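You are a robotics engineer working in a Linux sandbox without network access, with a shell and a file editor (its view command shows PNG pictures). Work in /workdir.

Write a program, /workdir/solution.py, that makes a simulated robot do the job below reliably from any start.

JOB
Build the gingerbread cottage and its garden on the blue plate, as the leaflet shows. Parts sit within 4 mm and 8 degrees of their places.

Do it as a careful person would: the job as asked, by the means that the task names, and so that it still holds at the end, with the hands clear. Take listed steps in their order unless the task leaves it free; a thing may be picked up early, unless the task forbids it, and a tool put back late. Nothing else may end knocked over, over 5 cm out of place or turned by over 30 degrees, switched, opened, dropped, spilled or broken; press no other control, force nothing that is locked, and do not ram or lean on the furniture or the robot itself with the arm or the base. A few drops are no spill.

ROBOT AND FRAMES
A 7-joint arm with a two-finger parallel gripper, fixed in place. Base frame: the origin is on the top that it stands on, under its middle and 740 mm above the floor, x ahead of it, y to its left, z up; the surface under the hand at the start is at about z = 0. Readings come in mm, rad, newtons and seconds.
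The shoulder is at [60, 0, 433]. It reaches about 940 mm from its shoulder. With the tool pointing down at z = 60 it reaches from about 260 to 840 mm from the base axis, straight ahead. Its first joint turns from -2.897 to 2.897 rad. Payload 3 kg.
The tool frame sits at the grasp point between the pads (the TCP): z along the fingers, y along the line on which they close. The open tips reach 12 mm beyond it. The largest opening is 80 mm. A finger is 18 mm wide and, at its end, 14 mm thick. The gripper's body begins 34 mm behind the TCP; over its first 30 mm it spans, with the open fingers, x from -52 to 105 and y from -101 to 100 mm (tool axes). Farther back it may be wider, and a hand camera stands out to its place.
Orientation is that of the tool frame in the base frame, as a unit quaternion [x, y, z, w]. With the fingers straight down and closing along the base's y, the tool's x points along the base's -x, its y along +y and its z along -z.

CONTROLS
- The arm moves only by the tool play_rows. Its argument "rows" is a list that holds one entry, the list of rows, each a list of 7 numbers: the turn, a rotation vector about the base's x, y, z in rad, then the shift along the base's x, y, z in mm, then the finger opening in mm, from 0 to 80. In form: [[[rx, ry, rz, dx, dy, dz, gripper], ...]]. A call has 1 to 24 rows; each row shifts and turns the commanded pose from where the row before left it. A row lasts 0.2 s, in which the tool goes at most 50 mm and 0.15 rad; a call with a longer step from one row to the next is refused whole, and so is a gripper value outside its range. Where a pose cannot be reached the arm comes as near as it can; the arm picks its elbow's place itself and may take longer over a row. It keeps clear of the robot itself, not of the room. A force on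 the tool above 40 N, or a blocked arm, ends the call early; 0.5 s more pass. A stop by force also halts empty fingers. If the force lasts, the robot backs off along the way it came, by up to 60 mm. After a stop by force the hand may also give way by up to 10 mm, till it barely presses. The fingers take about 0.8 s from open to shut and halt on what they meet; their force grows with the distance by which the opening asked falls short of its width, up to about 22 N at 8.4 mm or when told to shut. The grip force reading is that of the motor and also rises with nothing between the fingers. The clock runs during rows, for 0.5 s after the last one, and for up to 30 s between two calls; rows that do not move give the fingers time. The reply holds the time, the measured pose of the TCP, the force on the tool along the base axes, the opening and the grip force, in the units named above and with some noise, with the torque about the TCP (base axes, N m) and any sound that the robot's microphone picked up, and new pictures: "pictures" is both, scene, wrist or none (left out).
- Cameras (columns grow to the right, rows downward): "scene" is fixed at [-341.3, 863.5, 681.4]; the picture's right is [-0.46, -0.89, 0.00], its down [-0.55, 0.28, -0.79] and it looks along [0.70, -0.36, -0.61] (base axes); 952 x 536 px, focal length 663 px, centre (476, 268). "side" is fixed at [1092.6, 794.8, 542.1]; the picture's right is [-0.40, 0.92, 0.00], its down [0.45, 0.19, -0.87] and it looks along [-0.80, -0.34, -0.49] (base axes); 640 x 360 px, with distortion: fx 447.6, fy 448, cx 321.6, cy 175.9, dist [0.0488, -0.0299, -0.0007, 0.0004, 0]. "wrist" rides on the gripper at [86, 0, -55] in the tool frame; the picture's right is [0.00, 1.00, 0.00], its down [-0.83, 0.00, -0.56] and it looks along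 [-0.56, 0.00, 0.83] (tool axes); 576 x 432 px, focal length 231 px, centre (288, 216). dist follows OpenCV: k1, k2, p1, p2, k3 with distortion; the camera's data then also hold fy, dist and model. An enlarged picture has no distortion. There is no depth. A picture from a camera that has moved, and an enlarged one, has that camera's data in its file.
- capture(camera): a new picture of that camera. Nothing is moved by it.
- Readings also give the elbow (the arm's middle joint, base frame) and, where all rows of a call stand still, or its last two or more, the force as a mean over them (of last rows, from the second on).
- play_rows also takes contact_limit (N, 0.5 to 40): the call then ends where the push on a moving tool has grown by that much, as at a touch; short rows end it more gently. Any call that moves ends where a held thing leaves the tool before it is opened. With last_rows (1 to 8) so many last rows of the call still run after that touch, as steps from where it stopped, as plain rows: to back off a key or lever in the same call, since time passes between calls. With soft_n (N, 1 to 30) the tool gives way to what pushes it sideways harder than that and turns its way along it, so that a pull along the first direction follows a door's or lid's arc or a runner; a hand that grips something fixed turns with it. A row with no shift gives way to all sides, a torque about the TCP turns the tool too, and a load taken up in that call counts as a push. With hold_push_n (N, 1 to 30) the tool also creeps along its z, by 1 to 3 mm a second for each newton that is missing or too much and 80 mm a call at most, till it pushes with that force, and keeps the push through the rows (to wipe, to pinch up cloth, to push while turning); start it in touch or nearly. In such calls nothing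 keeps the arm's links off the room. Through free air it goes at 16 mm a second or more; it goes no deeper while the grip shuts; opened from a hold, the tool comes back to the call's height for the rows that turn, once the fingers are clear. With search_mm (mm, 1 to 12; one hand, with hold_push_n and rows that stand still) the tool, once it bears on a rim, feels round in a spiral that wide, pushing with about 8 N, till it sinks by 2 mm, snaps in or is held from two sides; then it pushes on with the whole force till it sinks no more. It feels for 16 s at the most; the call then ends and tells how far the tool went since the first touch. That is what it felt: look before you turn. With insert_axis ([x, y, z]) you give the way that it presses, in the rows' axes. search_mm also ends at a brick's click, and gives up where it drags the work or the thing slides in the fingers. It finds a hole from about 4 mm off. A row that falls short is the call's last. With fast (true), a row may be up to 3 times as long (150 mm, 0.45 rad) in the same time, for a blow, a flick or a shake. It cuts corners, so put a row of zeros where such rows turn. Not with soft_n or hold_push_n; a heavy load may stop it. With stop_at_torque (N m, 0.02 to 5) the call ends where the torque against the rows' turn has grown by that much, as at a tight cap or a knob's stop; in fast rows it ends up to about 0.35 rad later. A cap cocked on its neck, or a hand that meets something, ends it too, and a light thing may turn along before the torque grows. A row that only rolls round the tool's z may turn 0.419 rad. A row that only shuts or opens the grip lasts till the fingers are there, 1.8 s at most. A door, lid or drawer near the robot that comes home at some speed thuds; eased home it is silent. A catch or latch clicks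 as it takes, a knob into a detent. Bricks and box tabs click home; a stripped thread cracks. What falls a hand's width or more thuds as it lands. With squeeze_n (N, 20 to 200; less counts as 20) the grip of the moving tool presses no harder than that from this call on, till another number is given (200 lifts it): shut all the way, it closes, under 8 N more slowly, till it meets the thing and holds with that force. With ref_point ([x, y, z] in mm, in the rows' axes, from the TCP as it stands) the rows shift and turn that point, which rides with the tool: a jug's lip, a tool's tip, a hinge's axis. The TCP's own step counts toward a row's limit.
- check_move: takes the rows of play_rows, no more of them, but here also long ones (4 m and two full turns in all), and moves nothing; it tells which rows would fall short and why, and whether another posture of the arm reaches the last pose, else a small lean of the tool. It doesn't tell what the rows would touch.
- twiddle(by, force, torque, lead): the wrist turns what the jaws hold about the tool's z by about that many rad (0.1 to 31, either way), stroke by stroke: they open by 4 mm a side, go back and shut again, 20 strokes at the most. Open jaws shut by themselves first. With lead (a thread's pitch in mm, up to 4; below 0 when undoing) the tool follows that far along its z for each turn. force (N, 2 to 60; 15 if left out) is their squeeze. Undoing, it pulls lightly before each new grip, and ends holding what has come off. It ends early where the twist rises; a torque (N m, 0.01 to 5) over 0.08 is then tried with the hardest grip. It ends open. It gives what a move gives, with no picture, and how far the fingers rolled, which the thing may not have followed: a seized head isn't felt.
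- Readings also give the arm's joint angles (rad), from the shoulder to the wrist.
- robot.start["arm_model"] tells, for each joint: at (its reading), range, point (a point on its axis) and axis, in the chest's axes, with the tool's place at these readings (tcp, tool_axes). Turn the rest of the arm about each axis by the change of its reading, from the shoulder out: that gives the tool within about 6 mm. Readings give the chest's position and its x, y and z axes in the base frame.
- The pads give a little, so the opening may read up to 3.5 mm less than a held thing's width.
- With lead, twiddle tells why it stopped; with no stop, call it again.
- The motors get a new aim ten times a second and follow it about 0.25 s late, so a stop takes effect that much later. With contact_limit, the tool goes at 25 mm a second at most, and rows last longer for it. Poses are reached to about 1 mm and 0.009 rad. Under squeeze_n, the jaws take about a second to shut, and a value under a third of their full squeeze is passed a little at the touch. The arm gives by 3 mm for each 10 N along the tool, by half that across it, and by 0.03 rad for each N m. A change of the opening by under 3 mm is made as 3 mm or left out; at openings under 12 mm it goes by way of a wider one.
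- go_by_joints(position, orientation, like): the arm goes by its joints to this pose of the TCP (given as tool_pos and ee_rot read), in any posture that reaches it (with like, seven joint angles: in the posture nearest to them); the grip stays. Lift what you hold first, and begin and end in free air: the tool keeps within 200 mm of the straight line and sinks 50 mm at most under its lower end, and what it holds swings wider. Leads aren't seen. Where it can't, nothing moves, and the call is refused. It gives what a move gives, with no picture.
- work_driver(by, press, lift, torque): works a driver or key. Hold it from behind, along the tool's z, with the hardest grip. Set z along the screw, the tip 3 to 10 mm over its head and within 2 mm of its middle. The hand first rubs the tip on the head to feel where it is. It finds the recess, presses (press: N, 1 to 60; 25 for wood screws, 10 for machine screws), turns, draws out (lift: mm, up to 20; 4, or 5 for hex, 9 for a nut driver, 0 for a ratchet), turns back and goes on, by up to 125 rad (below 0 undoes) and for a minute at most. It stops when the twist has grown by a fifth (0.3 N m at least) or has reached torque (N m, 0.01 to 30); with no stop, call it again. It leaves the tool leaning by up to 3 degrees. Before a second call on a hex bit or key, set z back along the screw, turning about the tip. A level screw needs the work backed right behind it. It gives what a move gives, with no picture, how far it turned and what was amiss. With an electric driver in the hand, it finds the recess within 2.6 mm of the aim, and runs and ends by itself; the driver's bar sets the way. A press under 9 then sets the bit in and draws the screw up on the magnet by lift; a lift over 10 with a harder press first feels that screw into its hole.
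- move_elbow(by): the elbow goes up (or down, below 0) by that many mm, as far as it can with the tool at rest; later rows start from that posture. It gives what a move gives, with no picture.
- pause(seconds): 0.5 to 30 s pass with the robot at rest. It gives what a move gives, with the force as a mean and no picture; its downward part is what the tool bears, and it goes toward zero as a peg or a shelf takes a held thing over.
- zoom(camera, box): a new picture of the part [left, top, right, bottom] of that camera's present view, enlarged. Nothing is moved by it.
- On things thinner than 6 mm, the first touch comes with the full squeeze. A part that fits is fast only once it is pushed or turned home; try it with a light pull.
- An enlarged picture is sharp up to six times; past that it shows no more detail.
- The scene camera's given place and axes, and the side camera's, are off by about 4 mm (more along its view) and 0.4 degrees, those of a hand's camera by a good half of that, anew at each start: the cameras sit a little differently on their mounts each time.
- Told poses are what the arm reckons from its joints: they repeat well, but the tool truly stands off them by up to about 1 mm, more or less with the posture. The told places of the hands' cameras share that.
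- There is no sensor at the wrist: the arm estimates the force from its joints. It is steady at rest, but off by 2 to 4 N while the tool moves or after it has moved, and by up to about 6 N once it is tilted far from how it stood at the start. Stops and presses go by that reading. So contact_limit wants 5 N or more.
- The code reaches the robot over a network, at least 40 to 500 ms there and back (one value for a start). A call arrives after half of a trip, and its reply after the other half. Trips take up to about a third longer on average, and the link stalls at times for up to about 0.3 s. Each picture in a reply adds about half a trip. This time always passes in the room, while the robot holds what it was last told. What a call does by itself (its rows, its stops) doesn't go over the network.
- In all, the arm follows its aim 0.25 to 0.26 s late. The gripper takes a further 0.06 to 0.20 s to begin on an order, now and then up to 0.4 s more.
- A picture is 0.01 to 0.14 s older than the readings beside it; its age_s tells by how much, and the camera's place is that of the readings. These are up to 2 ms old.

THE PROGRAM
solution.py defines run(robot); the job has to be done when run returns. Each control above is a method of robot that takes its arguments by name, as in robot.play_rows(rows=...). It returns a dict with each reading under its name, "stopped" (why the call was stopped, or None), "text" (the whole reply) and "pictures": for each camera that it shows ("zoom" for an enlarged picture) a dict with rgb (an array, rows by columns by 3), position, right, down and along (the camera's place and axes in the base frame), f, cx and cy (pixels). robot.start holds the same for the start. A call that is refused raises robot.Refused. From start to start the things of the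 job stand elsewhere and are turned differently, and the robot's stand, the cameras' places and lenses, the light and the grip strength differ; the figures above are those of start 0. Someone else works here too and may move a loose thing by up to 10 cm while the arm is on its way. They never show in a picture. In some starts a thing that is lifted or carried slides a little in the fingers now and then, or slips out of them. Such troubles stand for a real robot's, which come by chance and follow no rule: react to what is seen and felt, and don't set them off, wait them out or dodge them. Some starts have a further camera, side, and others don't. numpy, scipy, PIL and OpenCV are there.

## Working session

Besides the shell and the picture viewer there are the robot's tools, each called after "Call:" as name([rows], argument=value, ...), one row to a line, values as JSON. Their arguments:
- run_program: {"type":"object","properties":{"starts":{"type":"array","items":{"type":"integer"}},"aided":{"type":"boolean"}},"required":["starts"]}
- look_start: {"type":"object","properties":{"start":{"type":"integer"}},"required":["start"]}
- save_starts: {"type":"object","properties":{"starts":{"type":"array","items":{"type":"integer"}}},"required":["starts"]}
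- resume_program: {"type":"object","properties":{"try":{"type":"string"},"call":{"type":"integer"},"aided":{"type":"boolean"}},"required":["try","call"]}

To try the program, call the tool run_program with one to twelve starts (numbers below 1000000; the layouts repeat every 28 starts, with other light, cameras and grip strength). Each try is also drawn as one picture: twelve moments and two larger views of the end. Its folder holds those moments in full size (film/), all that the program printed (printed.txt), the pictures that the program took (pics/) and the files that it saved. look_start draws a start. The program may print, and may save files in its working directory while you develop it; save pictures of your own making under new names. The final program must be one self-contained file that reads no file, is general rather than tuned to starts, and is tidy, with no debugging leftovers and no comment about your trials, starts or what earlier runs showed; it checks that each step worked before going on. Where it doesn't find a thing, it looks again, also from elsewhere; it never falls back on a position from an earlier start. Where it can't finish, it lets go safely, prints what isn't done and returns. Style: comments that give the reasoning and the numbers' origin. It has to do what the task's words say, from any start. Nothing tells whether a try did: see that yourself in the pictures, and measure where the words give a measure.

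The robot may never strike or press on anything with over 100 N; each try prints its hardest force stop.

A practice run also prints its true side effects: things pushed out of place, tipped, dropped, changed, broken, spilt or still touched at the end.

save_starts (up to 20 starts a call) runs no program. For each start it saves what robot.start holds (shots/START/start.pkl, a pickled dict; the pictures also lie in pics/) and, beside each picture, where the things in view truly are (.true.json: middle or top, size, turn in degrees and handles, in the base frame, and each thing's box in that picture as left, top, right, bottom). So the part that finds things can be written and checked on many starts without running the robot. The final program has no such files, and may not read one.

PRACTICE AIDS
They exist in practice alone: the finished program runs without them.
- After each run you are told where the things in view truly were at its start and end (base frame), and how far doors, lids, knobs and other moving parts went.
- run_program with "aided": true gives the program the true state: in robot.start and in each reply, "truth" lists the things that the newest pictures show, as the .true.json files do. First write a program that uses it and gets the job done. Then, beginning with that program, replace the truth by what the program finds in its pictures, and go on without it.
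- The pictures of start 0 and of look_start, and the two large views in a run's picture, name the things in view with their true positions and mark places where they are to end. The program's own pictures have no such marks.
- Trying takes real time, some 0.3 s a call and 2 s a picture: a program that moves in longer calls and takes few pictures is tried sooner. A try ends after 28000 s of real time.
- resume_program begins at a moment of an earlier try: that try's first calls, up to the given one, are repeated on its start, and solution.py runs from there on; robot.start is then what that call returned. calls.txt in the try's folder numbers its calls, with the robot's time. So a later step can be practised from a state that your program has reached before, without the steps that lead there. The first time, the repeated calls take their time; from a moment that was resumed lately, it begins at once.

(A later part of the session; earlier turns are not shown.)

```bash
cd /workdir && sed -n 1,330p src/p6*.py
```

```text
# ---------------------------------------------------------------------------------------------
# Keeping track of the things on the table.

MAT_TOP = 8            # over the table, which the task puts at about z = 0
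MAT_Y, MAT_HALF = -15, (440, 190)  # the mat in the plate's frame, with 10 to spare
LEAFLET_TOP = 285      # the leaflet stands behind the mat, and only the high views pass it
SEATED = (3.2, 6.5)    # the task's 4 mm and 8 degrees, less the error of measuring them


class Trouble(Exception):
    """Something did not go as it should."""


def loose_part(kind, pose):
    """A part whose first link has level axes, so that its height and tilt can be held fast."""
    if not PERIODS[kind] and pose[2, 2] < 0.9:  # a round part is spun till its x is level
        pose = pose @ turn("z", heading(pose[2]) + 90)
    level = shift(*apply(pose, SHAPES[kind].middle))
    return Part(kind, Pose(level), Pose(inv(level) @ pose))


class Table:
    """Knows where the plate and the parts are, and moves the arm among them."""

    def __init__(self, robot):
        self.arm = Arm(robot)
        self.stand, self.plate = Body(STAND), Part("plate", Pose(np.eye(4)))
        self.loose, self.built = [], {}  # built parts are kept under their steps

    @property
    def things(self):
        return [self.stand, self.plate, *self.loose, *self.built.values()]

    @property
    def floor(self):
        return self.plate.pose[2, 3] - PLATE_THICKNESS

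    def base(self, step):
        return next((part for part in self.built.values() if part.kind == step.base), self.plate)

    def room(self, without=None):
        bodies = [thing for thing in self.things if thing is not without]
        return Room(self.arm, bodies + [Body(LEAFLET, *self.plate.chain)], self.floor)

    def missing(self, kind):
        needed = 2 if kind == "rack" else sum(step.kind == kind for step in STEPS)
        return needed - sum(part.kind == kind for part in self.things[2:])

    def raised(self, pose):
        """This pose, or one over it at which the hand and the wrist pass over any part."""
        points = apply(pose, np.vstack([HAND.corners, box((-9, 9), (-55, 55), [12])]))
        lowest = min(*points[:, 2], self.arm.wrist(pose, self.arm.high_elbow(pose))[2] - 100)
        return shift(0, 0, max(0, self.plate.pose[2, 3] + TALLEST + 15 - lowest)) @ pose

    def go(self, *waypoints, **options):
        arm = self.arm
        if arm.away(waypoints[-1]) > 0.3 and arm.move(*waypoints, **options):
            raise Trouble(arm.stopped)
        if arm.away(waypoints[-1]) > 4:
            raise Trouble("the arm fell short")

    def go_home(self):
        """Goes up and over the plate, and sorts the arm out if it has wound itself up."""
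        arm, middle = self.arm, self.plate.pose[:3, 3]
        # At this yaw the last joint is in the middle of its range.
        home = shift(*middle[:2], HOME_HEIGHT) @ turn("z", arm.bearing(middle) + 45) @ DOWN
        if arm.away(home) > 4 and arm.move(self.raised(arm.pose), home):
            raise Trouble(arm.stopped)
        if arm.away(home) > 4 or np.abs(arm.angles[[2, 4]]).max() > 0.6:
            if arm.away(self.raised(arm.pose)) > 10:
                raise Trouble("the arm cannot rise")
            arm.untwine(home)

    def find_plate(self):
        """Seeks the plate from high up, all round the robot, and confirms it from over it."""
        arm = self.arm
        self.go(at_height(arm.pose, max(arm.pose[2, 3], LEAFLET_TOP + 95)))
        first, places = arm.pose, grid(np.eye(4), (900, 900), search_step("plate"))
        for swing in (0, 35, -35, -90, 90):
            if swing:
                arm.move(shift(*arm.shoulder) @ turn("z", swing) @ shift(*-arm.shoulder) @ first)
            survey = Survey([arm.look("scene"), arm.look("wrist")], MAT_TOP, [self.stand])
            for rough in survey.standing("plate", places, 0, 2):
                middle, corners = rough[:3, 3], apply(rough, PLATE.corners)
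                above = viewpoint(middle, arm.bearing(middle) - 60, LEAFLET_TOP + 115)
                if not arm.reaches(above) or arm.move(above):
                    continue
                scene = arm.look("scene", corners, 40)
                survey = Survey([arm.look("wrist", corners, 50)], MAT_TOP, [])
                for plate in survey.find("plate", 1, rough, (60, 60)):
                    self.plate.chain[0].value = plate.pose
                    if self.calibrate() > 0.6:
                        sights = [(scene, self.plate)]
                        hunt(sights, arm.scene, 25)
                        adjust(sights, [arm.scene], (5, 4, 3, 2, 2, 1.5, 1, 1))
                        return
        raise Trouble("the plate was not found")

    def calibrate(self):
        """Fits the plate and the wrist camera to views from several sides and of the fingers."""
        arm, plate = self.arm, self.plate
        middle, corners = plate.pose[:3, 3], apply(plate.pose, PLATE.corners)
        views = []
        for yaw, *station in [(-60, 230, 0.5, 0), (-60, 200, -0.1, 25), (30, 200, 0.1, 0),
                              (120, 230, 0.9, -20), (170, 230, 0.2, 0)]:
            arm.move(viewpoint(middle, arm.bearing(middle) + yaw, *station))
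            views.append(arm.look("wrist", corners, 0))
        sights = [(view, plate) for view in views]
        links = [plate.chain[0].loosen(5, 5, 3, 0.1, 0.1, 2), arm.mount]
        links += [view.tool.loosen(0.3, 0.3, 0.3, 0.02, 0.02, 0.02) for view in views]
        adjust(sights, links, (5, 5, 4, 3, 2, 2))
        # The plate alone cannot tell how far along the tool the camera sits; the fingers can.
        fingers = []
        for opening, sides in ((80, [(40, 55), (-55, -40)]), (30, [(-30, 30)])):
            arm.grip(opening)
            for side in sides:
                view = arm.look("wrist", apply(arm.pose, box((-9, 9), side, (-8, 12))), 6)
                fingers += [(view, finger) for finger in view.fingers]
        spread, arm.mount.spread = arm.mount.spread, np.array([1.0, 2, 3, 0, 0, 0])
        hunt(fingers, arm.mount, 5)
        adjust(fingers, [arm.mount], (1.5, 1, 1))
        arm.mount.spread = spread
        match = adjust(sights + fingers, links, (3, 2, 1.5, 1, 1, 0.7))
        # From now on the plate may seem to move only by the arm's own error.
        plate.chain[0].loosen(1, 1, 0.5, 0.05, 0.05, 0.3)
        return match

    def follow_plate(self):
        """Seeks the plate about its last place, and tells whether someone has moved it."""
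        link, views = self.plate.chain[0], [self.arm.look("wrist"), self.arm.look("scene")]
        for plate in Survey(views, self.floor, []).find("plate", 1, link.value, (120, 120)):
            if norm(twist(inv(link.value) @ plate.pose)) > 5:
                link.value = link.guess = plate.pose
                return True
        return False

    def views_of(self, centre, half_size, yaws):
        """Views of an area from the wrist at these yaws off the arm's bearing, and the scene's."""
        arm, middle, views = self.arm, centre[:3, 3], []
        area = apply(centre, box(*np.outer(half_size, (-1, 1)), (0, 40)))
        self.go(self.raised(arm.pose))
        for yaw in yaws:
            poses = [viewpoint(middle, arm.bearing(middle) + yaw, 320, slant)
                     for slant in (0.45, 0.1, 0.8)]
            pose = next((pose for pose in poses if arm.reaches(pose)), None)
            if pose is not None and not arm.move(pose):
                views.append(arm.look("wrist", area, 0))
        return views + [arm.look("scene", area, 30)]

    def file(self, kind, pose):
        """Notes a measured part as built if it sits in an open seat, and else as loose."""
        pose = max((pose @ flip for flip in flips(kind)), key=lambda alike: alike[2, 2])
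        for step in STEPS:
            base = self.base(step)
            if step.kind == kind and step not in self.built and base.kind == step.base:
                on_base = inv(base.pose) @ pose
                if np.less(misfit(kind, inv(step.seat) @ on_base), SEATED).all():
                    self.built[step] = Part(kind, *base.chain, Pose(on_base))
                    return
        self.loose.append(loose_part(kind, pose))

    def forget(self, part):
        self.loose = [other for other in self.loose if other is not part]
        self.built = {step: other for step, other in self.built.items() if other is not part}

    def remeasure(self, part, views):
        """Measures a known part. One that stands loose can only have moved on the level."""
        spin = 3 * bool(PERIODS[part.kind] or part.pose[2, 2] < 0.9)
        if part in self.loose:
            tilt = 0.2 if part.pose[2, 2] > 0.99 else 2
            link = part.chain[0].loosen(4, 4, 0.3 + tilt / 2, tilt, tilt, spin)
            reach = (8, 8, 0, 0, 0, 2 * spin)
        else:  # in its slot a part can lean by 10 degrees
            link, reach = part.chain[-1].loosen(1.5, 1.5, 1.5, 2, 2, spin), (5, 5, 8, 11, 11, spin)
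        return measure(views, part, link, reach, self.things)

    def review(self, views):
        """Files anew the parts that these views show well, and forgets those that have gone."""
        # Each view may be off by the arm's own error.
        links = [view.slack.loosen(0.5, 0.5, 0, 0, 0, 0) for view in views] + self.plate.chain
        if adjust([(view, self.plate) for view in views], links, blockers=self.things) < 0.45:
            self.follow_plate()
        for part in self.things[2:]:
            lines = outlines([(view, part) for view in views], self.things)
            if sum(len(line.chosen) for line in lines) > 0.8 * len(part.shape.edge):
                match = self.remeasure(part, views)
                self.forget(part)
                if not match < 0.5:
                    self.file(part.kind, part.pose)

    def seek(self, views, centre, half_size, anyhow):
        """Adds the missing parts that the views show, large ones first, and then the racks."""
        survey, found = Survey(views, self.floor, self.things), []
        for kind in sorted(GRIPS, key=lambda kind: -SHAPES[kind].radius) + ["rack"]:
            if self.missing(kind):
                found += survey.find(kind, self.missing(kind), centre, half_size,
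                                     anyhow and kind != "rack")
        racks_known = sum(body.shape is RACK for body in survey.known) == 2
        for part in found:
            self.file(part.kind, (survey.settle(part) if racks_known else part).pose)

    def survey_mat(self, swing, anyhow):
        """Looks at the mat's left, middle and right, each from three sides."""
        views, yaws = [], [swing + yaw for yaw in (60, 0, -60)]
        for x in (-280, 0, 280):
            views += self.views_of(self.plate.pose @ shift(x, -25, 0), (150, 165), yaws)
            yaws.reverse()
        self.seek(views, self.plate.pose @ shift(0, MAT_Y, 0), MAT_HALF, anyhow)
        # The parts stand far apart and at several heights, which fixes the scene camera well.
        sights = [(view, thing) for view in views for thing in self.things[1:]
                  if self.arm.scene in view.camera]
        adjust(sights, [self.arm.scene], (3, 2, 1.5, 1, 1), self.things)

    def survey_spot(self, place):
        """Checks what stands about a place, and seeks there whatever is missing."""
        self.go_home()
        centre = shift(*place[:2], self.floor)
        views = self.views_of(centre, (130, 130), (70, 10, -50))
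        self.review(views[:-1])
        self.seek(views, centre, (150, 150), anyhow=True)

    def find_parts(self):
        """Surveys the mat, each time from other sides, till no part is missing."""
        for swing, anyhow in ((0, len(self.things) > 2), (25, True), (-25, True)):
            if any(map(self.missing, GRIPS)):
                self.go_home()
                self.survey_mat(swing, anyhow)


# ---------------------------------------------------------------------------------------------
# Building.

class Plan(NamedTuple):
    cost: float
    part: Part
    grip: Grip
    grasp: np.ndarray  # the grip's pose, or its like on a part that looks the same when turned
    goal: Step
    route: list


class Load:
    """A held part: its grip, and its slide in the fingers since the grasp."""

    def __init__(self, kind, grip, slide):
        self.kind, self.grip = kind, grip
        self.slide = Pose(slide, (2, 0.3, 2, 1, 3, 1))  # the pads leave it free in their plane

    def part(self, tool):
        return Part(self.kind, tool, self.slide, Pose(inv(self.grip.swung())))

    @property
    def grasp(self):
        """The tool's pose in the part's frame."""
        return self.grip.swung() @ inv(self.slide.value)


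class Builder(Table):
    def __init__(self, robot):
        super().__init__(robot)
        self.load, self.random = None, np.random.default_rng(0)
        self.trail = []   # the poses by which the hand came down among the things
        self.spot = None  # where the last thing was done
        self.setbacks = 0  # since the last move that went through

    def holds(self):
        return self.load and self.arm.force > 0.5 and self.arm.width > self.load.grip.width - 3.5

    def go(self, *waypoints, **options):
        for _ in range(4):
            try:
                return super().go(*waypoints, **options)
            except Trouble as trouble:
                # A light grip can be taken for a lost one, and then the move goes on.
                if not ("left the tool" in str(trouble) and self.holds()):
                    raise
                waypoints = waypoints[np.argmin([self.arm.away(pose) for pose in waypoints]):]
        raise Trouble("the grip is unsure")

    def go_in(self, pose, speed):
        """Goes on among the things, ready to stop at a touch."""
        self.trail.append(self.arm.pose)
        self.go(pose, speed=speed, contact_limit=10)

    def go_back(self):
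        while self.trail:
            self.arm.move(self.trail.pop(), speed=15)

    # -- Choosing -------------------------------------------------------------------------------

    def rests(self, kind, turned, onward, room, near):
        """Steps that put a part, so turned, on free spots near a place, for an onward grip."""
        rated, poses = [], releases(kind, turned)
        spots = self.random.uniform((-390, -165, 0, 0), (390, 135, 360, 300), (600, 4))
        for x, y, yaw, luck in spots:
            spot = shift(x, y, -PLATE_THICKNESS) @ turn("z", yaw)
            pose = self.plate.pose @ spot @ poses[0]
            if (350 < norm((pose[:3, 3] - self.arm.shoulder)[:2]) < 680  # the arm works freely there
                    and room.relief.under(apply(pose, SHAPES[kind].edge)).max() < self.floor + 1):
                rated.append((norm(pose[:3, 3] - near) + luck, spot))
        for _, spot in sorted(rated, key=lambda pair: pair[0])[:120]:
            part = Part(kind, *self.plate.chain, Pose(spot @ poses[0]))
            if any(cost < 12 for grip in onward for cost, _ in room.grasps(part, grip)):
                yield Step(kind, spot @ poses[0],
                           [[shift(0, 0, z) @ spot @ pose for z in (15, 0)] for pose in poses])

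    def plans(self, part, goal, room, grasps):
        """The ways to take the part to the goal, best first. After setbacks chance has a say."""
        plans, base = [], self.base(goal).pose
        for grip, picks in grasps:
            routes = room.routes(goal, base, grip.swung(), slack(part.kind, grip))
            for (pick_cost, grasp), (route_cost, route) in itertools.product(picks, routes):
                cost = (grip.cost + pick_cost + route_cost + self.random.random() * self.setbacks
                        + detour(part.pose @ grasp, base @ route[0] @ grip.pose))
                plans.append(Plan(cost, part, grip, grasp, goal, route))
        return sorted(plans, key=lambda plan: plan.cost)

    def options(self, part, step):
        """Plans that take the part to its seat, or else to a rest that brings it nearer."""
        room = self.room(without=part)
        grasps = [(grip, picks) for grip in GRIPS[part.kind] if (picks := room.grasps(part, grip))]
        plans = self.plans(part, step, room, [pair for pair in grasps if not pair[0].swing])
        yield from plans[:4] + plans[4::len(plans) // 10 + 1]
        for turned, onward in stances(part.kind):
            fit = [(grip, picks) for grip, picks in grasps if can_set(part.kind, turned, grip)]
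            rests = self.rests(part.kind, turned, onward, room, part.pose[:3, 3]) if fit else []
            plans = (plan for rest in rests for plan in self.plans(part, rest, room, fit)[:2])
            yield from sorted(itertools.islice(plans, 20), key=lambda plan: plan.cost)
```

```bash
cd /workdir && sed -n 331,600p src/p6*.py; cat src/p7*.py; cat dev/harness.py; cat dev/tpinch.py
```

```text
    def delivery(self, goal, route, grasp):
        """The tool's main poses on the way down a route and away from it."""
        first, last = (self.base(goal).pose @ route[k] @ grasp for k in (0, -1))
        back = last @ shift(0, 0, -RETREAT)
        return shift(0, 0, 90) @ first, first, last, back, self.raised(back)

    def choose(self, step):
        """A part and a plan for it that the robot confirms it can carry out."""
        arm, parts = self.arm, [part for part in self.loose if part.kind == step.kind]
        # One that has fallen on the plate comes first, and else the one nearest to the robot.
        parts.sort(key=lambda part: norm((part.pose[:3, 3] - arm.shoulder)[:2])
                   * (np.abs((inv(self.plate.pose) @ part.pose)[:2, 3]) > PLATE_HALF).any())
        for part in parts:
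            self.spot = apply(part.pose, part.shape.middle)
            for plan in self.options(part, step):
                pick = part.pose @ plan.grasp
                hover, way = pick @ shift(0, 0, -HOVER), lifting(part, plan.grip, pick)
                if arm.reaches(self.raised(hover), hover, pick, *way, shift(0, 0, 70) @ way[-1],
                               *self.delivery(plan.goal, plan.route, plan.grip.swung())):
                    return plan
        raise Trouble("none can be reached" if parts else "none was found")

    def reroute(self, goal, room):
        """The best way to the goal for the part as it now sits in the fingers, or None."""
        load, base = self.load, self.base(goal).pose
        rated = room.routes(goal, base, load.grasp, slack(load.kind, load.grip))
        rated.sort(key=lambda pair: pair[0] + detour(self.arm.pose, base @ pair[1][0] @ load.grasp))
        return next((route for _, route in rated[:4]
                     if self.arm.reaches(*self.delivery(goal, route, load.grasp))), None)

    # -- Picking and placing --------------------------------------------------------------------

    def measure_loose(self, part):
        """Measures a loose part from where the hand is. Returns how well it matched."""
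        return self.remeasure(part, [self.arm.look("wrist", apply(part.pose, part.shape.corners), 14)])

    def pick(self, part, grip, grasp):
        arm = self.arm
        arm.opening = grip.opening
        self.go(self.raised(part.pose @ grasp @ shift(0, 0, -HOVER)))
        arm.raise_elbow()
        self.trail.append(arm.pose)
        self.go(part.pose @ grasp @ shift(0, 0, -HOVER))
        # The part is measured at each stage, as it can be moved till the last moment.
        for back, speed in ((25, 15), (0, 5), (None, 0)):
            if not self.measure_loose(part) > 0.5:
                self.forget(part)
                raise Trouble("it is not where it was")
            if speed:
                self.go_in(part.pose @ grasp @ shift(0, 0, -back), speed)
        # The pads centre and square the part; what is left is a slide in their plane.
        slide = twist(inv(arm.pose) @ part.pose @ grasp) * (bool(PERIODS[part.kind]), 0, 1, 0, 1, 0)
        if part.kind == "post":  # only the hard sweets bear the jaws' 20 N
            arm.grip(0, squeeze=20)
        else:
            arm.pinch(grip.width, 2.5 if part.kind in HEAVY and grip.width < 25 else 1.5)
        if arm.heard_crash or arm.force < 1 or not grip.width - 3.5 < arm.width < grip.width + 3:
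            arm.grip(grip.opening)
            raise Trouble("the fingers did not close on it")
        self.forget(part)
        self.load, self.trail = Load(part.kind, grip, untwist(slide)), []
        self.go(*lifting(part, grip, arm.pose), speed=8)

    def measure_site(self, goal, part=None):
        """Measures the goal's base, and the given or else the held part. Returns its match."""
        arm, base = self.arm, self.base(goal)
        corners = apply((part or self.load.part(Pose(arm.pose))).pose, SHAPES[goal.kind].corners)
        site = np.vstack([corners, apply(base.pose @ goal.seat, box((-30, 30), (-30, 30), [0]))])
        wide_view, close = arm.look("wrist", site, 25), arm.look("wrist", corners, 10)
        scene = arm.look("scene", site, 20)
        body = part or self.load.part(close.tool)
        links = [self.plate.chain[0], scene.slack.loosen(1.5, 1.5, 0, 0, 0, 0)]
        if base is not self.plate:
            links.append(base.chain[-1].loosen(0.5, 0.5, 0.3, 0.3, 0.2, 0.3))
        sights = [(view, thing) for view in (wide_view, scene) for thing in {self.plate, base}]
        self.site_match = adjust(sights, links, blockers=self.things + [body])
        if self.site_match < 0.45 and self.follow_plate():
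            raise Trouble("the plate has been moved")
        scene.slack.loosen(*np.hypot(scene.slack.doubt[:2], 0.7), 0, 0, 0, 0)
        if part:
            return self.remeasure(part, [close, scene])
        # The grasp tells the part's place better than these views do, unless it has slid.
        return measure([close, scene], body, self.load.slide, (12, 0, 26, 0, 24, 0), self.things, 3)

    def watch_load(self, goal, route):
        """Measures the load. If that has slid, the hand takes it back to where it should be."""
        arm, load, before = self.arm, self.load, self.load.grasp
        match = self.measure_site(goal)
        if not self.holds() or match < 0.4 and goal in STEPS:
            raise Trouble("it is not in the fingers as it was")
        if norm(twist(inv(before) @ load.grasp)) > 2:
            tools = [self.base(goal).pose @ pose @ load.grasp for pose in route]
            if self.room().cost(tools, slack(load.kind, load.grip)) == np.inf:
                raise Trouble("it has slid too far in the fingers")
            self.go(arm.pose @ inv(before) @ load.grasp, speed=10)
        return match

    def carry(self, end):
        """Takes the load to over a tool pose, low enough that a slip would do it little harm."""
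        arm, load, room = self.arm, self.load, self.room()
        points = apply(inv(load.grasp), SHAPES[load.kind].edge)
        way = room.over([arm.pose] + arm.path(arm.pose, end, 20), points)
        # With the hand tilted, the arm soon drops its elbow, so then it goes a bit at a time.
        stride = 6 if max(pose[2, 2] for pose in way) > -0.85 else len(way)
        for first in range(0, len(way), stride):
            self.go(*way[first:first + stride], speed=25)
            arm.raise_elbow()
        if room.forearm_gap(end, arm.elbow - arm.high_elbow(arm.pose)) < -10:
            raise Trouble("the elbow stays too low")

    def place(self, goal, route):
        """Takes the held part along the route, lets it go and measures where it is."""
        arm, load, base = self.arm, self.load, self.base(goal)
        self.carry(base.pose @ route[0] @ load.grasp)
        self.spot = (base.pose @ goal.seat)[:3, 3]
        for pose in route[:-1]:
            self.watch_load(goal, route)
            self.go_in(base.pose @ pose @ load.grasp, speed=10)
        match = self.watch_load(goal, route)
        entry, release = (base.pose @ pose @ load.grasp for pose in route[-2:])
        if norm((entry - arm.pose)[:2, 3]) > 1.5:
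            self.go(entry)
        self.trail.append(entry)
        with contextlib.suppress(Trouble):  # it may well touch down a little early
            self.go(release, speed=2.5, contact_limit=10)
        # A pinched part that catches on something gives way in the fingers, which only shows.
        upset = self.measure_site(goal) < min(match - 0.2, 0.6)
        short = (load.part(Pose(arm.pose)).pose - base.pose @ route[-1])[2, 3]
        if upset or short > 3.5:
            raise Trouble("it did not go in")
        self.let_go()
        self.go(arm.pose @ shift(0, 0, -RETREAT), speed=12)
        part = Part(load.kind, *base.chain, Pose(goal.seat))
        if self.measure_site(goal, part) < 0.5:
            raise Trouble("it is not where it was put")
        self.file(part.kind, part.pose)

    def let_go(self):
        self.arm.grip(slack(self.load.kind, self.load.grip))
        self.load, self.trail = None, []

    def put_aside(self):
        """Stands the held part on the mat, so that it can be taken anew."""
        kind, room = self.load.kind, self.room()
        pose = self.load.part(Pose(self.arm.pose)).pose
        for turned, onward in (*stances(kind), (pose, GRIPS[kind])):  # at worst as it is held
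            for rest in itertools.islice(self.rests(kind, turned, onward, room, pose[:3, 3]), 25):
                route = self.reroute(rest, room)
                if route:
                    return self.place(rest, route)
        raise Trouble("there is no room for it")

    def advance(self, step):
        """Takes a part to the step's seat, or to a rest on the way. Tells if all went smoothly."""
        self.go_home()
        _, part, grip, grasp, goal, route = self.choose(step)
        self.pick(part, grip, grasp)
        for attempt in range(3):
            try:
                self.place(goal, route)
                return attempt == 0
            except Trouble as trouble:
                if not self.holds():
                    raise
                self.report(step, trouble)
                self.go_back()
                route = self.reroute(goal, self.room())
                if not route:
                    break
        self.put_aside()
        return False

    def free_hand(self):
        """Comes back out from among the things, with nothing in the fingers."""
        if self.load and not self.holds():
            self.spot, self.load = self.arm.pose[:3, 3], None
            self.arm.grip(self.arm.opening + 8)
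        self.go_back()
        if self.load:
            self.put_aside()

    def recover(self):
        """Frees the hand, and looks for whatever is no longer where it was thought to be."""
        self.free_hand()
        self.survey_spot(self.plate.pose[:3, 3] if self.spot is None else self.spot)
        self.find_parts()

    def report(self, step, trouble):
        print(f"{step.kind}: {trouble}")

    def open_steps(self):
        return [step for step in STEPS if step not in self.built]

    def build(self):
        """Takes the first open step each time, so a part that has been upset is put right."""
        tries, troubled = collections.Counter(), False
        while self.open_steps() or troubled:
            step = (self.open_steps() or STEPS[-1:])[0]
            tries[step] += 1
            if self.arm.heard_crash:
                raise Trouble("a part was heard to break")
            if tries[step] > 14:
                raise Trouble(f"the {step.kind} cannot be put in its place")
            try:
                if troubled:
                    self.recover()
                else:
                    smooth = self.advance(step)
                    self.setbacks = 0
                    # The whole is checked after a hitch, before the roof covers it, and at the end.
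                    if not smooth or step in self.built and self.open_steps() in (STEPS[4:], []):
                        self.survey_spot(self.plate.pose[:3, 3])
                troubled = False
            except (Trouble, self.arm.robot.Refused) as trouble:
                self.report(step, trouble)
                troubled, self.setbacks = True, self.setbacks + 1

    def leave(self):
        """Ends with the hand empty and clear of everything."""
        try:
            self.free_hand()
        except Trouble:
            if self.holds():  # it is let go from just over whatever is under it
                points = apply(inv(self.load.grasp), SHAPES[self.load.kind].edge)
                self.arm.move(*self.room().over([at_height(self.arm.pose, 0)], points), speed=15)
                self.let_go()
        self.go_home()


def run(robot):
    builder = Builder(robot)
    for stages in ([builder.find_plate, builder.find_parts, builder.build], [builder.leave]):
        try:
            for stage in stages:
                stage()
        except (Trouble, robot.Refused) as trouble:
            print(f"Stopped: {trouble}")
    left = builder.open_steps()
    print("Not done: " + ", ".join(step.kind for step in left) if left else "All is built.")

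# ======================= development harness (not part of the final program) =================
import pickle,base64,time,traceback,os,sys
np.set_printoptions(suppress=True,linewidth=220,precision=1)
LOGF=open('log.txt','w'); T0=time.time(); CALLS=[0]; ROB=[None]; REC=[]
def L(*a): print('%3d %4.0f'%(CALLS[0],ROB[0].clock if ROB[0] else 0),*a,file=LOGF,flush=True)
class Rob:
    def __init__(s,r): s.r=r; s.start=r.start; s.Refused=r.Refused; s.clock=r.start['clock']; s.last=r.start; s.truth=r.start.get('truth'); s.b=None; s.truths=[]
    def __getattr__(s,n):
        def f(**k):
            CALLS[0]+=1; J=s.last['joint angles']; o=getattr(s.r,n)(**k)
            if 'clock' in o and 'joint angles' in o: s.clock=o['clock']; s.last=o
            if 'truth' in o and n=='zoom': s.truth=o['truth']; s.truths=s.truths[-2:]+[o['truth']]
            if n=='zoom': REC.append({k:v for k,v in o['pictures']['zoom'].items()})
            if o.get('stopped'): L('STOP',n,o['stopped'][:150].replace('the force on the tool changed by as much as was asked','touch').split('; the commanded')[0],o.get('wrist_force'),o.get('tool_pos'),o.get('width'),o.get('grasp_force'))
            extra=[x for x in o['text'].split('\n') if x.split(':')[0] not in('clock','tool_pos','ee_rot','wrist_force','ft_torque','width','grasp_force','joint angles','elbow','chest position','chest axes',"joints allow a turn about the tool's z of",'truth')]
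            extra=[x[:200] for x in extra if not x.startswith(('mean force','stopped','hardest press','stops so far'))]
            if extra and n=='play_rows': L('TEXT',extra)
            if n in('move_elbow','go_by_joints'): L('ELBOW',n,k.get('by'),np.array(J),np.array(o['joint angles']),o['elbow'][2])
            if n=='check_move' and 'would fall short' in o['text']: L('CHECK',o['text'][:160])
            return o
        return f
def err(part,n=3):
    """true middle minus the estimate"""
    c=apply(part.pose,part.shape.middle); T=[t for tr in ROB[0].truths[-n:] if tr for t in (tr['things'] if isinstance(tr,dict) else tr) if part.kind in t['name']]
    if not T: return ''
    t=min(T,key=lambda t:norm(t['centre']-c)); e=t['centre']-c
    return 'ERR%s %s tilt %s/%.0f'%('!' if norm(e)>3 else '',e.round(),t['tilt'],np.degrees(np.arccos(min(1,part.pose[2,2]))))
def overlay(v,bodies,blockers):
    im=v.rgb[...,::-1].clip(0,255).astype(np.uint8).copy()
    for b in bodies:
        o=Outline(v,b,blockers)
        if len(o.chosen):
            for p in v.project(apply(b.pose,b.shape.edge[o.chosen]))[0]: cv2.circle(im,(int(p[0]),int(p[1])),1,(0,255,0),-1)
    return cv2.resize(im,(int(im.shape[1]*432/im.shape[0]),432),interpolation=cv2.INTER_AREA)
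VIEWS=[]
_look=Arm.look
def look(s,*a,**k):
    v=_look(s,*a,**k); VIEWS.append(v); del VIEWS[:-4]; return v
Arm.look=look
def save(tag,views,bodies,blockers): cv2.imwrite('v%04d_%s.jpg'%(CALLS[0],tag.replace(' ','')),np.hstack([overlay(v,bodies,blockers) for v in views]),[1,85])
def record(st,tag,**k): pickle.dump(dict(st=st,tag=tag,truths=ROB[0].truths,pics=[dict(p,rgb=cv2.imencode('.jpg',p['rgb'],[1,97])[1]) for p in REC],**k),open('m%04d.pkl'%CALLS[0],'wb'))
_ml=Builder.measure_loose
def ml(s,part):
    st=state(s,s.loose.index(part)); del REC[:]; p=part.chain[0].value
    r=_ml(s,part); record(st,'loose'); l=part.chain[0]; L(' loose %.2f'%r,twist(inv(p)@l.value)[[0,1,2,5]],err(part,1)); save('loose_'+part.kind,VIEWS[-1:],[part],s.things); return r
Builder.measure_loose=ml
_ms=Builder.measure_site
def ms(s,goal,part=None):
    st=state(s,0); del REC[:]
    r=_ms(s,goal,part); record(st,'built' if part else 'held',goal=(goal.kind,goal.seat,goal.base)); pl=s.plate.chain[0]; b=part or s.load.part(VIEWS[-2].tool); l=b.chain[-1] if part else s.load.slide
    L(' built' if part else ' held ','%.2f %.2f'%(s.site_match,r),'plate',twist(inv(pl.guess)@pl.value)[[0,1,2,5]],'sl',twist(VIEWS[-1].slack.value)[:2],'part',twist(inv(goal.seat)@l.value) if part else twist(l.value),err(b),*([] if part else ['gain %.1f'%(DBG[1][0]-DBG[0][0])]))
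    save(('built_' if part else 'held_')+goal.kind,VIEWS[-2:],[b,s.plate],s.things+[b]); return r
Builder.measure_site=ms
_grip=Arm.grip
PIN=[]
def grip_(s,o,**k):
    f=ROB[0].last['wrist_force']; p=s.pose; _grip(s,o,**k)
    if PIN: PIN.append('%.1f/%.1f'%(s.width,s.force) if s.force>0.3 else '%.1f'%s.width)
    else: L(' grip',o,'->',s.width,ROB[0].last['grasp_force'],'force',f,ROB[0].last['wrist_force'],'moved',twist(inv(p)@s.pose)[:3])
Arm.grip=grip_
_pinch=Arm.pinch
def pinch_(s,w,l):
    PIN.append(' pinch'); _pinch(s,w,l); L(PIN[0],len(PIN)-1,*(PIN[2::2] if w<11 else PIN[1:][-4:])); del PIN[:]
Arm.pinch=pinch_
_move=Arm.move
def move_(s,*w,**k):
    r=_move(s,*w,**k); w=w[-1]; e=twist(inv(w)@s.pose)
    if ('contact_limit' in k and k['speed']<4) or norm(e[:3])>2: L(' move',k,'err',(s.pose-w)[:3,3],e[3:],'w',s.width,s.force)
    return r
Arm.move=move_
_seek=Table.seek
def seek(s,views,centre,half,anyhow):
    st=state(s,0); old=s.things; t=time.time(); _seek(s,views,centre,half,anyhow); new=[p for p in s.things if p not in old]
    L(' seek',len(new),'missing',[k for k in GRIPS if s.missing(k)],'%.0fs'%(time.time()-t),*([(p.kind,(inv(s.plate.pose)@p.pose)[:3,3].round().tolist(),err(p)) for p in new] if len(new)<5 else []))
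    ims=[overlay(v,s.things[2:],s.things) for v in views]; ims=[cv2.resize(i,(448,336),interpolation=cv2.INTER_AREA) for i in ims]; ims+=[ims[0]*0]*(-len(ims)%3)
    cv2.imwrite('v%04d_seek.jpg'%CALLS[0],np.vstack([np.hstack(ims[i:i+3]) for i in range(0,len(ims),3)]),[1,85])
    pickle.dump(dict(st=st,truths=ROB[0].truths,centre=centre,half=half,anyhow=anyhow,views=[dict(rgb=cv2.imencode('.jpg',v.rgb.round().astype(np.uint8),[1,97])[1],f=v.f,c=v.centre,tool=v.tool.value,cam='wrist' if v.tool in v.camera else 'scene',width=s.arm.width) for v in views]),open('s%04d.pkl'%CALLS[0],'wb'))
Table.seek=seek
_rev=Table.review
def rev(s,views):
    st=state(s,0); old=[p.kind for p in s.things[2:]]; ob=set(s.built); RM.append([]); _rev(s,views); c=collections.Counter(old)-collections.Counter(p.kind for p in s.things[2:])
    L(' review dropped',dict(c),'unbuilt',[STEPS.index(x) for x in ob-set(s.built)],*RM.pop())
_rm=Table.remeasure; RM=[]
def rm(s,part,views):
    p=part.pose; m=_rm(s,part,views)
    if RM: RM[-1].append('%s %.2f %.0f/%.0f'%(part.kind[:3],m,*misfit(part.kind,inv(p)@part.pose)))
    return m
Table.remeasure=rm
Table.review=rev
_cal=Table.calibrate
def cal(s):
    P=s.plate.pose; q=_cal(s); L('cal %.2f'%q,twist(inv(P)@s.plate.pose),twist(inv(MOUNT)@s.arm.mount.value),s.plate.pose[:3,3]); return q
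Table.calibrate=cal
def rep(s,step,trouble): L('TROUBLE',step.kind,str(trouble)[:60],(inv(s.plate.pose)@s.arm.pose)[:3,3]); print('T',STEPS.index(step),str(trouble)[:28],end='; '); snap(s)
Builder.report=rep
_ch=Builder.choose
def ch(s,step):
    t=time.time(); r=cost,part,grip,grasp,goal,route=_ch(s,step)
    L(' plan g%d'%[g is grip for g in GRIPS[part.kind]].index(True),'%.1f'%cost,'seat' if goal is step else ('REST',twist(goal.seat).round().tolist()),'%.1fs'%(time.time()-t)); return r
Builder.choose=ch
_carry=Builder.carry
def carry(s,end):
    n=len(s.built)
    if DROPS.get(n):
        frac,up=DROPS[n].pop(0); arm=s.arm; P=s.room().over([arm.pose]+arm.path(arm.pose,end,20),apply(inv(s.load.grasp),SHAPES[s.load.kind].edge)); P=P[:max(1,int(frac*len(P)))]
        s.go(*P,shift(0,0,up)@P[-1],speed=25); o=arm.opening; L('FORCED DROP',(inv(s.plate.pose)@s.load.part(Pose(arm.pose)).pose)[:3,3])
        arm.opening=min(80,s.load.grip.width+5); d=unit(end[:3,3]-arm.pose[:3,3])*(1,1,0)*15; arm.play([[0,0,0,*map(float,d),arm.opening]]*3); arm.play([[0.]*6+[arm.opening]]*3); arm.force=0
        raise Trouble('forced drop')
    _carry(s,end)
Builder.carry=carry
_pick=Builder.pick
def pick_(s,part,grip,grasp):
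    _pick(s,part,grip,grasp)
    if part.pose[2,2]<0.9:
        p=s.load.part(Pose(s.arm.pose)); c=apply(p.pose,p.shape.corners); V=[s.arm.look('wrist',c,25),s.arm.look('scene',c,40)]
        L(' lifted',err(p,2),'w',s.arm.width,s.arm.force); save('lifted',V,[p],s.things)
Builder.pick=pick_
def snap(b):
    for c in('wrist','scene'): b.arm.look(c,apply(b.arm.pose,box((-80,80),(-80,80),(-20,150))))
    save('trouble',VIEWS[-2:],[],[])
def dump(b,n): pickle.dump(state(b,n),open('state%02d.pkl'%n,'wb'))
def state(b,n):
    return dict(pose=b.arm.pose,elbow=b.arm.elbow,width=b.arm.width,load=b.load and (b.load.kind,tuple(b.load.grip),b.load.slide.value,b.load.slide.guess),n=n,calls=CALLS[0],mount=b.arm.mount.value,scene=b.arm.scene.value,off=b.arm.told_offset,opening=b.arm.opening,lenses={k:dict(v,rgb=v['rgb'].shape) for k,v in b.arm.lenses.items()},shoulder=b.arm.shoulder,
        plate=b.plate.pose,plate0=b.plate.chain[0].guess,loose=[(p.kind,p.pose) for p in b.loose],built=[(STEPS.index(s),p.chain[-1].value) for s,p in b.built.items()])
def run(robot):
    r=ROB[0]=Rob(robot)
    if STATE:
        st=pickle.loads(base64.b64decode(STATE)); CALLS[0]=st['calls']; first=st['n']
        r.start=dict(r.start,pictures={k:dict(v,rgb=np.zeros(v['rgb'],np.uint8)) for k,v in st['lenses'].items()},arm_model=dict(point=[0,st['shoulder']]))
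        r.start['chest position']=np.zeros(3); r.start.setdefault('text','')
        if 'tool_pos' not in r.start: r.start.update(robot.pause(seconds=0.5),pictures=r.start['pictures']); r.start['chest position']=np.zeros(3); CALLS[0]+=1
        r.last=r.start
        b=r.b=Builder(r); b.arm.mount=Pose(st['mount']); b.arm.scene=Pose(st['scene'],(4,4,8,.4,.4,.4)); b.arm.told_offset=st['off']; b.arm.opening=st['opening']
        b.plate.chain[0].value=st['plate0']; b.plate.chain[0].loosen(1,1,.5,.05,.05,.3); b.loose=[loose_part(k,p) for k,p in st['loose']]
        for k,p in st['built']: b.built[STEPS[k]]=Part(STEPS[k].kind,*b.base(STEPS[k]).chain,Pose(p))
    else:
        first=0; b=r.b=Builder(r); b.find_plate(); b.find_parts()
    if LAST<20: b.open_steps=lambda:[x for x in STEPS[:LAST] if x not in b.built]
    try:
        try: b.build()
        except (Trouble,SystemExit) as e: L('FAILED',e); print('FAILED',e); snap(b)
        b.leave()
    except Exception: L('CRASH',traceback.format_exc()); print('CRASH')
    L('END real %.0f'%(time.time()-T0),'built',len(b.built)); print('built',len(b.built))
_adv=Builder.advance; SEEN=set(); TRIES=collections.Counter(); MAXTRY=7
def adv(s,step):
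    n=STEPS.index(step)
    if n not in SEEN: SEEN.add(n); dump(s,n)
    TRIES[n]+=1
    if TRIES[n]>MAXTRY: raise SystemExit
    L('STEP',n,step.kind,'real %.0f'%(time.time()-T0),s.arm.angles); return _adv(s,step)
Builder.advance=adv
import numpy as np
r=np.random.default_rng(0)
def sim(lo,hi,least,W=8.0):
    q=r.choice([0.2,0.24,0.3,0.38,0.4]); off=r.uniform(0,q)*0; w=W+r.uniform(-0.2,0.05); k=r.uniform(2.2,3.6); sg=r.uniform(0.03,0.12)
    pos=22-abs(r.normal(0,0.03))
    for a in range(48):
        pos=pos+round(W+6-pos)+r.normal(-0.01,0.01)
        rd=round((pos+r.normal(0,sg))/q)*q
        ask=W-0.3 if lo<(W-2*rd)%2<hi else 9
        land=2*pos+2*round((ask-2*pos)/2)
        if land<w:
            f=k*(w-land); pos=w-f*0.01
            if f>max(1,least*(1-a/48)): return a+1,f
        else: pos=land
    return 48,0
for W,least in((8,2.5),(8.2,1.5)):
  for lo,hi in((0.6,1.5),(0.7,1.55),(0.8,1.65),(0.85,1.7),(0.9,1.75),(0.8,1.9)):
    R=np.array([sim(lo,hi,least,W) for _ in range(3000)])
    print(W,lo,hi,'n',np.percentile(R[:,0],[50,90,99]),'f',np.percentile(R[:,1],[0,1,10,50,100]).round(1))
```

```bash
cd /workdir; ls runs | tail -30; grep -h pinch runs/050_start11/log.txt | cut -c1-400; echo; grep -h pinch runs/036_start*/log.txt | cut -c1-200 | head -90
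```

```text
031_start3
031_start6
032_start1
032_start25
032_start3
032_start6
033_start3
034_start3
035_start1
035_start25
035_start6
036_start1
036_start25
036_start3
036_start5
037_start5
038_start5
039_start5
040_start5
041_start25
042_start25
043_start25
044_start25
045_start25
046_start25
047_start25
048_start25
049_start25
050_start11
050_start7
159  222  pinch 96 10.0 10.0 10.0 10.0 10.0 10.0 10.0 10.0 10.0 10.0 10.0 10.0 10.0 10.0 10.0 10.0 10.0 10.0 10.0 10.0 10.0 10.0 10.0 10.0 10.0 10.0 10.0 10.0 10.0 10.0 10.0 10.0 10.0 10.0 10.0 10.0 10.0 10.0 10.0 10.0 10.0 10.0 10.0 10.0 10.0 10.0 10.0 10.0
281  375  pinch 96 10.0 10.0 10.0 10.0 10.0 10.0 10.0 10.0 10.0 10.0 10.0 10.0 10.0 10.0 10.0 10.0 10.0 10.0 10.0 10.0 10.0 10.0 10.0 10.0 10.0 10.0 10.0 10.0 10.0 10.0 10.0 10.0 10.0 10.0 10.0 10.0 10.0 10.0 10.0 10.0 10.0 10.0 10.0 10.0 10.0 10.0 10.0 10.0
403  526  pinch 96 10.0 10.0 10.0 10.0 10.0 10.0 10.0 10.0 10.0 10.0 10.0 10.0 10.0 10.0 10.0 10.0 10.0 10.0 10.0 10.0 10.0 10.0 10.0 10.0 10.0 10.0 10.0 10.0 10.0 10.0 10.0 10.0 10.0 10.0 10.0 10.0 10.0 10.0 10.0 10.0 10.0 10.0 10.0 10.0 10.0 10.0 10.0 10.0
525  679  pinch 96 10.0 10.0 10.0 10.0 10.0 10.0 10.0 10.0 10.0 10.0 10.0 10.0 10.0 10.0 10.0 10.0 10.0 10.0 10.0 10.0 10.0 10.0 10.0 10.0 10.0 10.0 10.0 10.0 10.0 10.0 10.0 10.0 10.0 10.0 10.0 10.0 10.0 10.0 10.0 10.0 10.0 10.0 10.0 10.0 10.0 10.0 10.0 10.0
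589  762  pinch 38 10.0 10.0 10.0 10.0 10.0 10.0 10.0 10.0 10.0 10.0 10.0 10.0 10.0 10.0 10.0 10.0 8.1 8.5 7.8/2.8
628  824  pinch 12 9.6 9.2 7.8/2.1 9.6 9.6 7.8/2.3

113  168  pinch 50 8.0/2.2 9.9 8.0/1.1 9.9 8.0/0.5 9.9 9.9 8.0/1.2 9.9 9.9 8.0/0.8 9.9 9.9 8.0/1.2 9.9 9.9 8.0/1.3 9.9 8.0/1.3 9.9 9.9 8.0/1.2 9.9 9.9 8.0/1.5
214  292  pinch 74 9.9 8.0/0.4 9.9 9.9 8.0/0.9 9.9 9.9 8.0/1.4 9.9 8.0/1.0 9.9 9.9 8.0/0.7 9.9 9.9 8.0/0.4 9.9 9.9 8.0/0.9 9.9 8.0/1.1 9.9 9.9 8.0/0.8 9.9 9.9 8.0/1.0 9.9 8.0/1.0 9.9 9.9 8.0/0.9 9.9 8
304  402  pinch 62 9.9 9.9 9.9 9.9 8.0/1.2 9.9 9.9 8.0/0.8 9.9 8.0/0.5 9.9 9.9 8.0/1.3 9.9 8.0/0.9 9.9 9.9 8.0/1.0 9.9 8.0/0.5 9.9 9.9 8.0/0.8 9.9 8.0/0.6 9.9 9.9 8.0/0.9 9.9 9.9 8.0/1.4
438  559  pinch 94 9.9 9.9 9.9 8.0/0.7 9.9 8.0/0.6 9.9 9.9 8.0/1.4 9.9 8.0/1.2 9.9 9.9 8.0/1.3 9.9 8.0/0.4 9.9 9.9 8.0/0.5 9.9 8.0/0.6 9.9 9.9 8.0/0.9 9.9 8.0/0.4 9.9 9.9 8.0/1.0 9.9 8.0/0.9 9.9 9.9 8
532  667  pinch 42 9.9 8.0 9.9 9.9 8.0/0.8 9.9 9.9 8.0/0.8 9.9 8.0/1.0 9.9 9.9 8.0/1.1 9.9 8.0/0.9 9.9 9.9 8.0/0.6 9.9 9.9 8.0/1.8
614  768  pinch 54 9.9 9.9 9.9 9.9 9.9 8.0/1.4 9.9 8.0/0.5 9.9 9.9 8.0/1.0 9.9 8.0/1.0 9.9 9.9 8.0/0.5 9.9 9.9 8.0 9.9 9.9 8.0/0.7 9.9 8.0/0.5 9.9 9.9 8.0/1.2
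645  801  pinch 3 17.9 14.1 11.8/2.8
677  836  pinch 5 18.6 22.8 19.8 17.9/2.2
708  869  pinch 3 22.8 19.8 17.5/2.6
739  903  pinch 3 22.4 19.8 17.5/2.8
782  950  pinch 15 19.8/2.3 25.8 21.7 19.8/2.4
822  998  pinch 12 30.0 36.1 31.9 30.0/1.8
878 1063  pinch 24 9.9 8.0/1.2 9.9 9.9 9.9 9.9 9.9 9.9 9.9 9.9 9.9 8.0/1.2
925 1119  pinch 20 9.9 9.9 9.9 9.9 9.9 9.9 9.9 9.9 9.9 8.0/2.0
1074 1319  pinch 3 25.1 21.3 19.4/2.9
1104 1356  pinch 3 41.4 37.2 35.3/2.4
 67  124  pinch 4 8.5 7.8/3.2
108  181  pinch 14 9.5 7.8/2.1 9.9 7.8/1.7 9.9 9.5 7.8/2.9
178  269  pinch 14 9.9 7.8/2.0 9.9 7.8/1.9 9.9 9.5 7.8/2.8
236  343  pinch 18 9.5 7.8/2.1 9.9 7.8/1.2 9.9 7.8/1.4 9.9 9.5 7.8/2.8
296  421  pinch 10 9.9 7.8/1.8 9.9 9.5 7.8/2.9
334  474  pinch 10 9.9 7.8/1.9 9.9 9.5 7.8/2.3
364  515  pinch 3 18.0 13.9 11.9/3.0
394  553  pinch 3 22.8 19.7 17.3/3.0
426  595  pinch 3 23.5 19.4 17.3/3.5
458  635  pinch 3 23.5 19.4 17.3/3.9
488  673  pinch 3 25.5 21.4 19.4/4.0
519  718  pinch 3 36.4 32.3 29.9/2.1
556  769  pinch 6 9.9 9.9 8.2/2.4
601  833  pinch 18 9.9 9.9 9.9 9.9 9.9 9.9 9.9 9.9 8.2/1.7
749 1068  pinch 3 25.5 21.4 19.0/3.2
779 1111  pinch 3 41.1 37.4 35.0/2.9
 67  122  pinch 4 9.4 7.8/3.4
110  179  pinch 16 9.7 7.8/1.3 9.9 9.7 7.8/1.9 9.7 9.4 7.8/2.8
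143  223  pinch 6 9.7 9.4 7.8/3.2
202  297  pinch 20 9.7 9.2 8.5 7.8/1.9 9.9 9.7 7.8/1.8 9.9 9.4 7.8/2.7
258  367  pinch 6 9.7 9.4 7.8/2.9
292  414  pinch 6 9.7 9.4 7.8/3.5
323  454  pinch 3 17.7 13.8 11.7/2.6
353  492  pinch 3 22.8 18.9 17.5/4.6
406  571  pinch 3 23.5 19.3 17.5/3.2
437  610  pinch 3 23.5 19.6 17.7/3.3
467  646  pinch 3 25.5 21.6 19.6/2.7
507  702  pinch 12 29.9 36.1 32.0 29.9/2.5
545  752  pinch 6 9.9 9.4 8.1/2.7
596  825  pinch 24 9.9 9.9 9.9 9.9 9.9 9.9 9.9 9.7 9.4 8.7 9.7 8.1/2.1
744 1051  pinch 3 25.5 21.4 19.3/3.0
774 1095  pinch 3 41.4/0.4 37.5 35.2/1.9
 97  148  pinch 34 7.9/2.3 9.7 7.9/0.9 9.9 9.9 9.7 7.9/0.9 9.9 9.7 7.9/1.2 9.9 9.7 7.9/1.1 9.9 9.9 9.5 7.9/1.7
182  250  pinch 58 9.9 9.7 7.9/1.3 9.9 9.7 7.9/0.9 9.9 9.7 7.9/1.3 9.9 9.7 7.9/0.9 9.9 9.9 9.7 7.9/1.7 9.9 9.7 7.9/1.5 9.9 9.7 7.9/1.3 9.9 9.7 7.9/1.2 9.9 9.9 9.7 7.9/1.5
240  320  pinch 30 9.9 9.9 9.9 9.7 7.9/1.2 9.9 9.7 7.9/2.0 9.9 9.7 7.9/1.1 9.9 9.9 9.5 7.9/2.3
300  384  pinch 20 9.9 9.7 7.9/1.8 9.9 9.7 7.9/1.3 9.9 9.9 9.5 7.9/2.2
```

```bash
cd /workdir && ls dev; ls -t runs/*/printed.txt | head -3; grep -l -i "squeeze\|pinch" dev/*.py
```

```text
a.jpg
a.png
b.jpg
b.png
c.png
cal.py
cal0.pkl
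cal1.pkl
cal3.pkl
cal6.pkl
cal8.pkl
calib0.pkl
calib1.pkl
calib10.pkl
calib12.pkl
calib20.pkl
calib22.pkl
calib25.pkl
calib26.pkl
calib3.pkl
calib6.pkl
calib8.pkl
calib9.pkl
cands.pkl
cands.py
col.py
col2.py
d.png
data.py
e.png
e1.py
ed.py
eval.pkl
exp_frag.py
exp_g2.py
exp_grip.py
exp_hang.py
exp_ridge.py
exp_slip.py
explib.py
f2.py
f3.py
f4.py
f5.py
f6.py
f7.py
fitplate.py
harness.py
held_old.py
jumps.py
l7.pkl
layout.py
lg.sh
logs.py
mfit.py
mfit2.py
mkstate.py
mont.py
o1
o2
ov.py
ov0.jpg
ov1.jpg
plan.txt
plate18.pkl
plate18b.pkl
prog1.py
prog2.py
prog3.py
prog4.py
rack.py
rack2.py
rec.py
rel.py
sc14.pkl
score.py
show.py
show2.py
sk.py
state.pkl
t.py
t2.py
tcal.py
teval.py
tfall.py
tfind.py
tfind_k.py
theld_old.py
tleaf.py
tools.py
tpinch.py
tplan.py
tplate.py
why.py
runs/050_start11/printed.txt
runs/050_start7/printed.txt
runs/049_start25/printed.txt
dev/exp_g2.py
dev/exp_ridge.py
dev/exp_slip.py
dev/harness.py
```

```bash
cd /workdir; cat dev/exp_g2.py | head -60
```

```text
def exp(b):
    arm=b.arm; rnd=np.random.default_rng(1)
    def G(*os,mv=0,**k):
        t=ROB[0].clock
        arm.opening=os[-1]; arm.play([[0]*5+[mv*(-1)**i,float(o)] for i,o in enumerate(os)],**k); r=ROB[0].last; G.t=r['clock']-t; return r['width'],r['grasp_force']
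    b.go_home(); part,grip,grasp,goal,route=b.choose(STEPS[0]); arm.opening=22; hover=part.pose@grasp@shift(0,0,-HOVER)
    b.go(b.raised(hover),hover); b.measure_loose(part); b.go(part.pose@grasp@shift(0,0,-25),speed=15); b.measure_loose(part); b.go(part.pose@grasp,speed=5,contact_limit=10)
    G(0,0,0,0,0,squeeze_n=200); G(0,0,0,0,0); L('G full',G(0,0)); G(14,14); G(0,0,0,0,0); G(14,14)
    def S(name,f,n=30):
        out=[]
        for i in range(n):
            w,F=f(i); out.append((w,F,G.t))
        out=np.array(out); T=np.median(out[:,2]); ALL[name]=out
        L('G',name,'T%.1f'%T,' '.join(('%.0f'%(F*10) if F>.35 else '[%.1f]'%w)+('(%.1f)'%t if abs(t-T)>.3 else '') for w,F,t in out))
    ALL={}
    EXP(G,S,rnd,arm)
    pickle.dump(ALL,open('all.pkl','wb')); G(22,22)
Builder.build=exp
```

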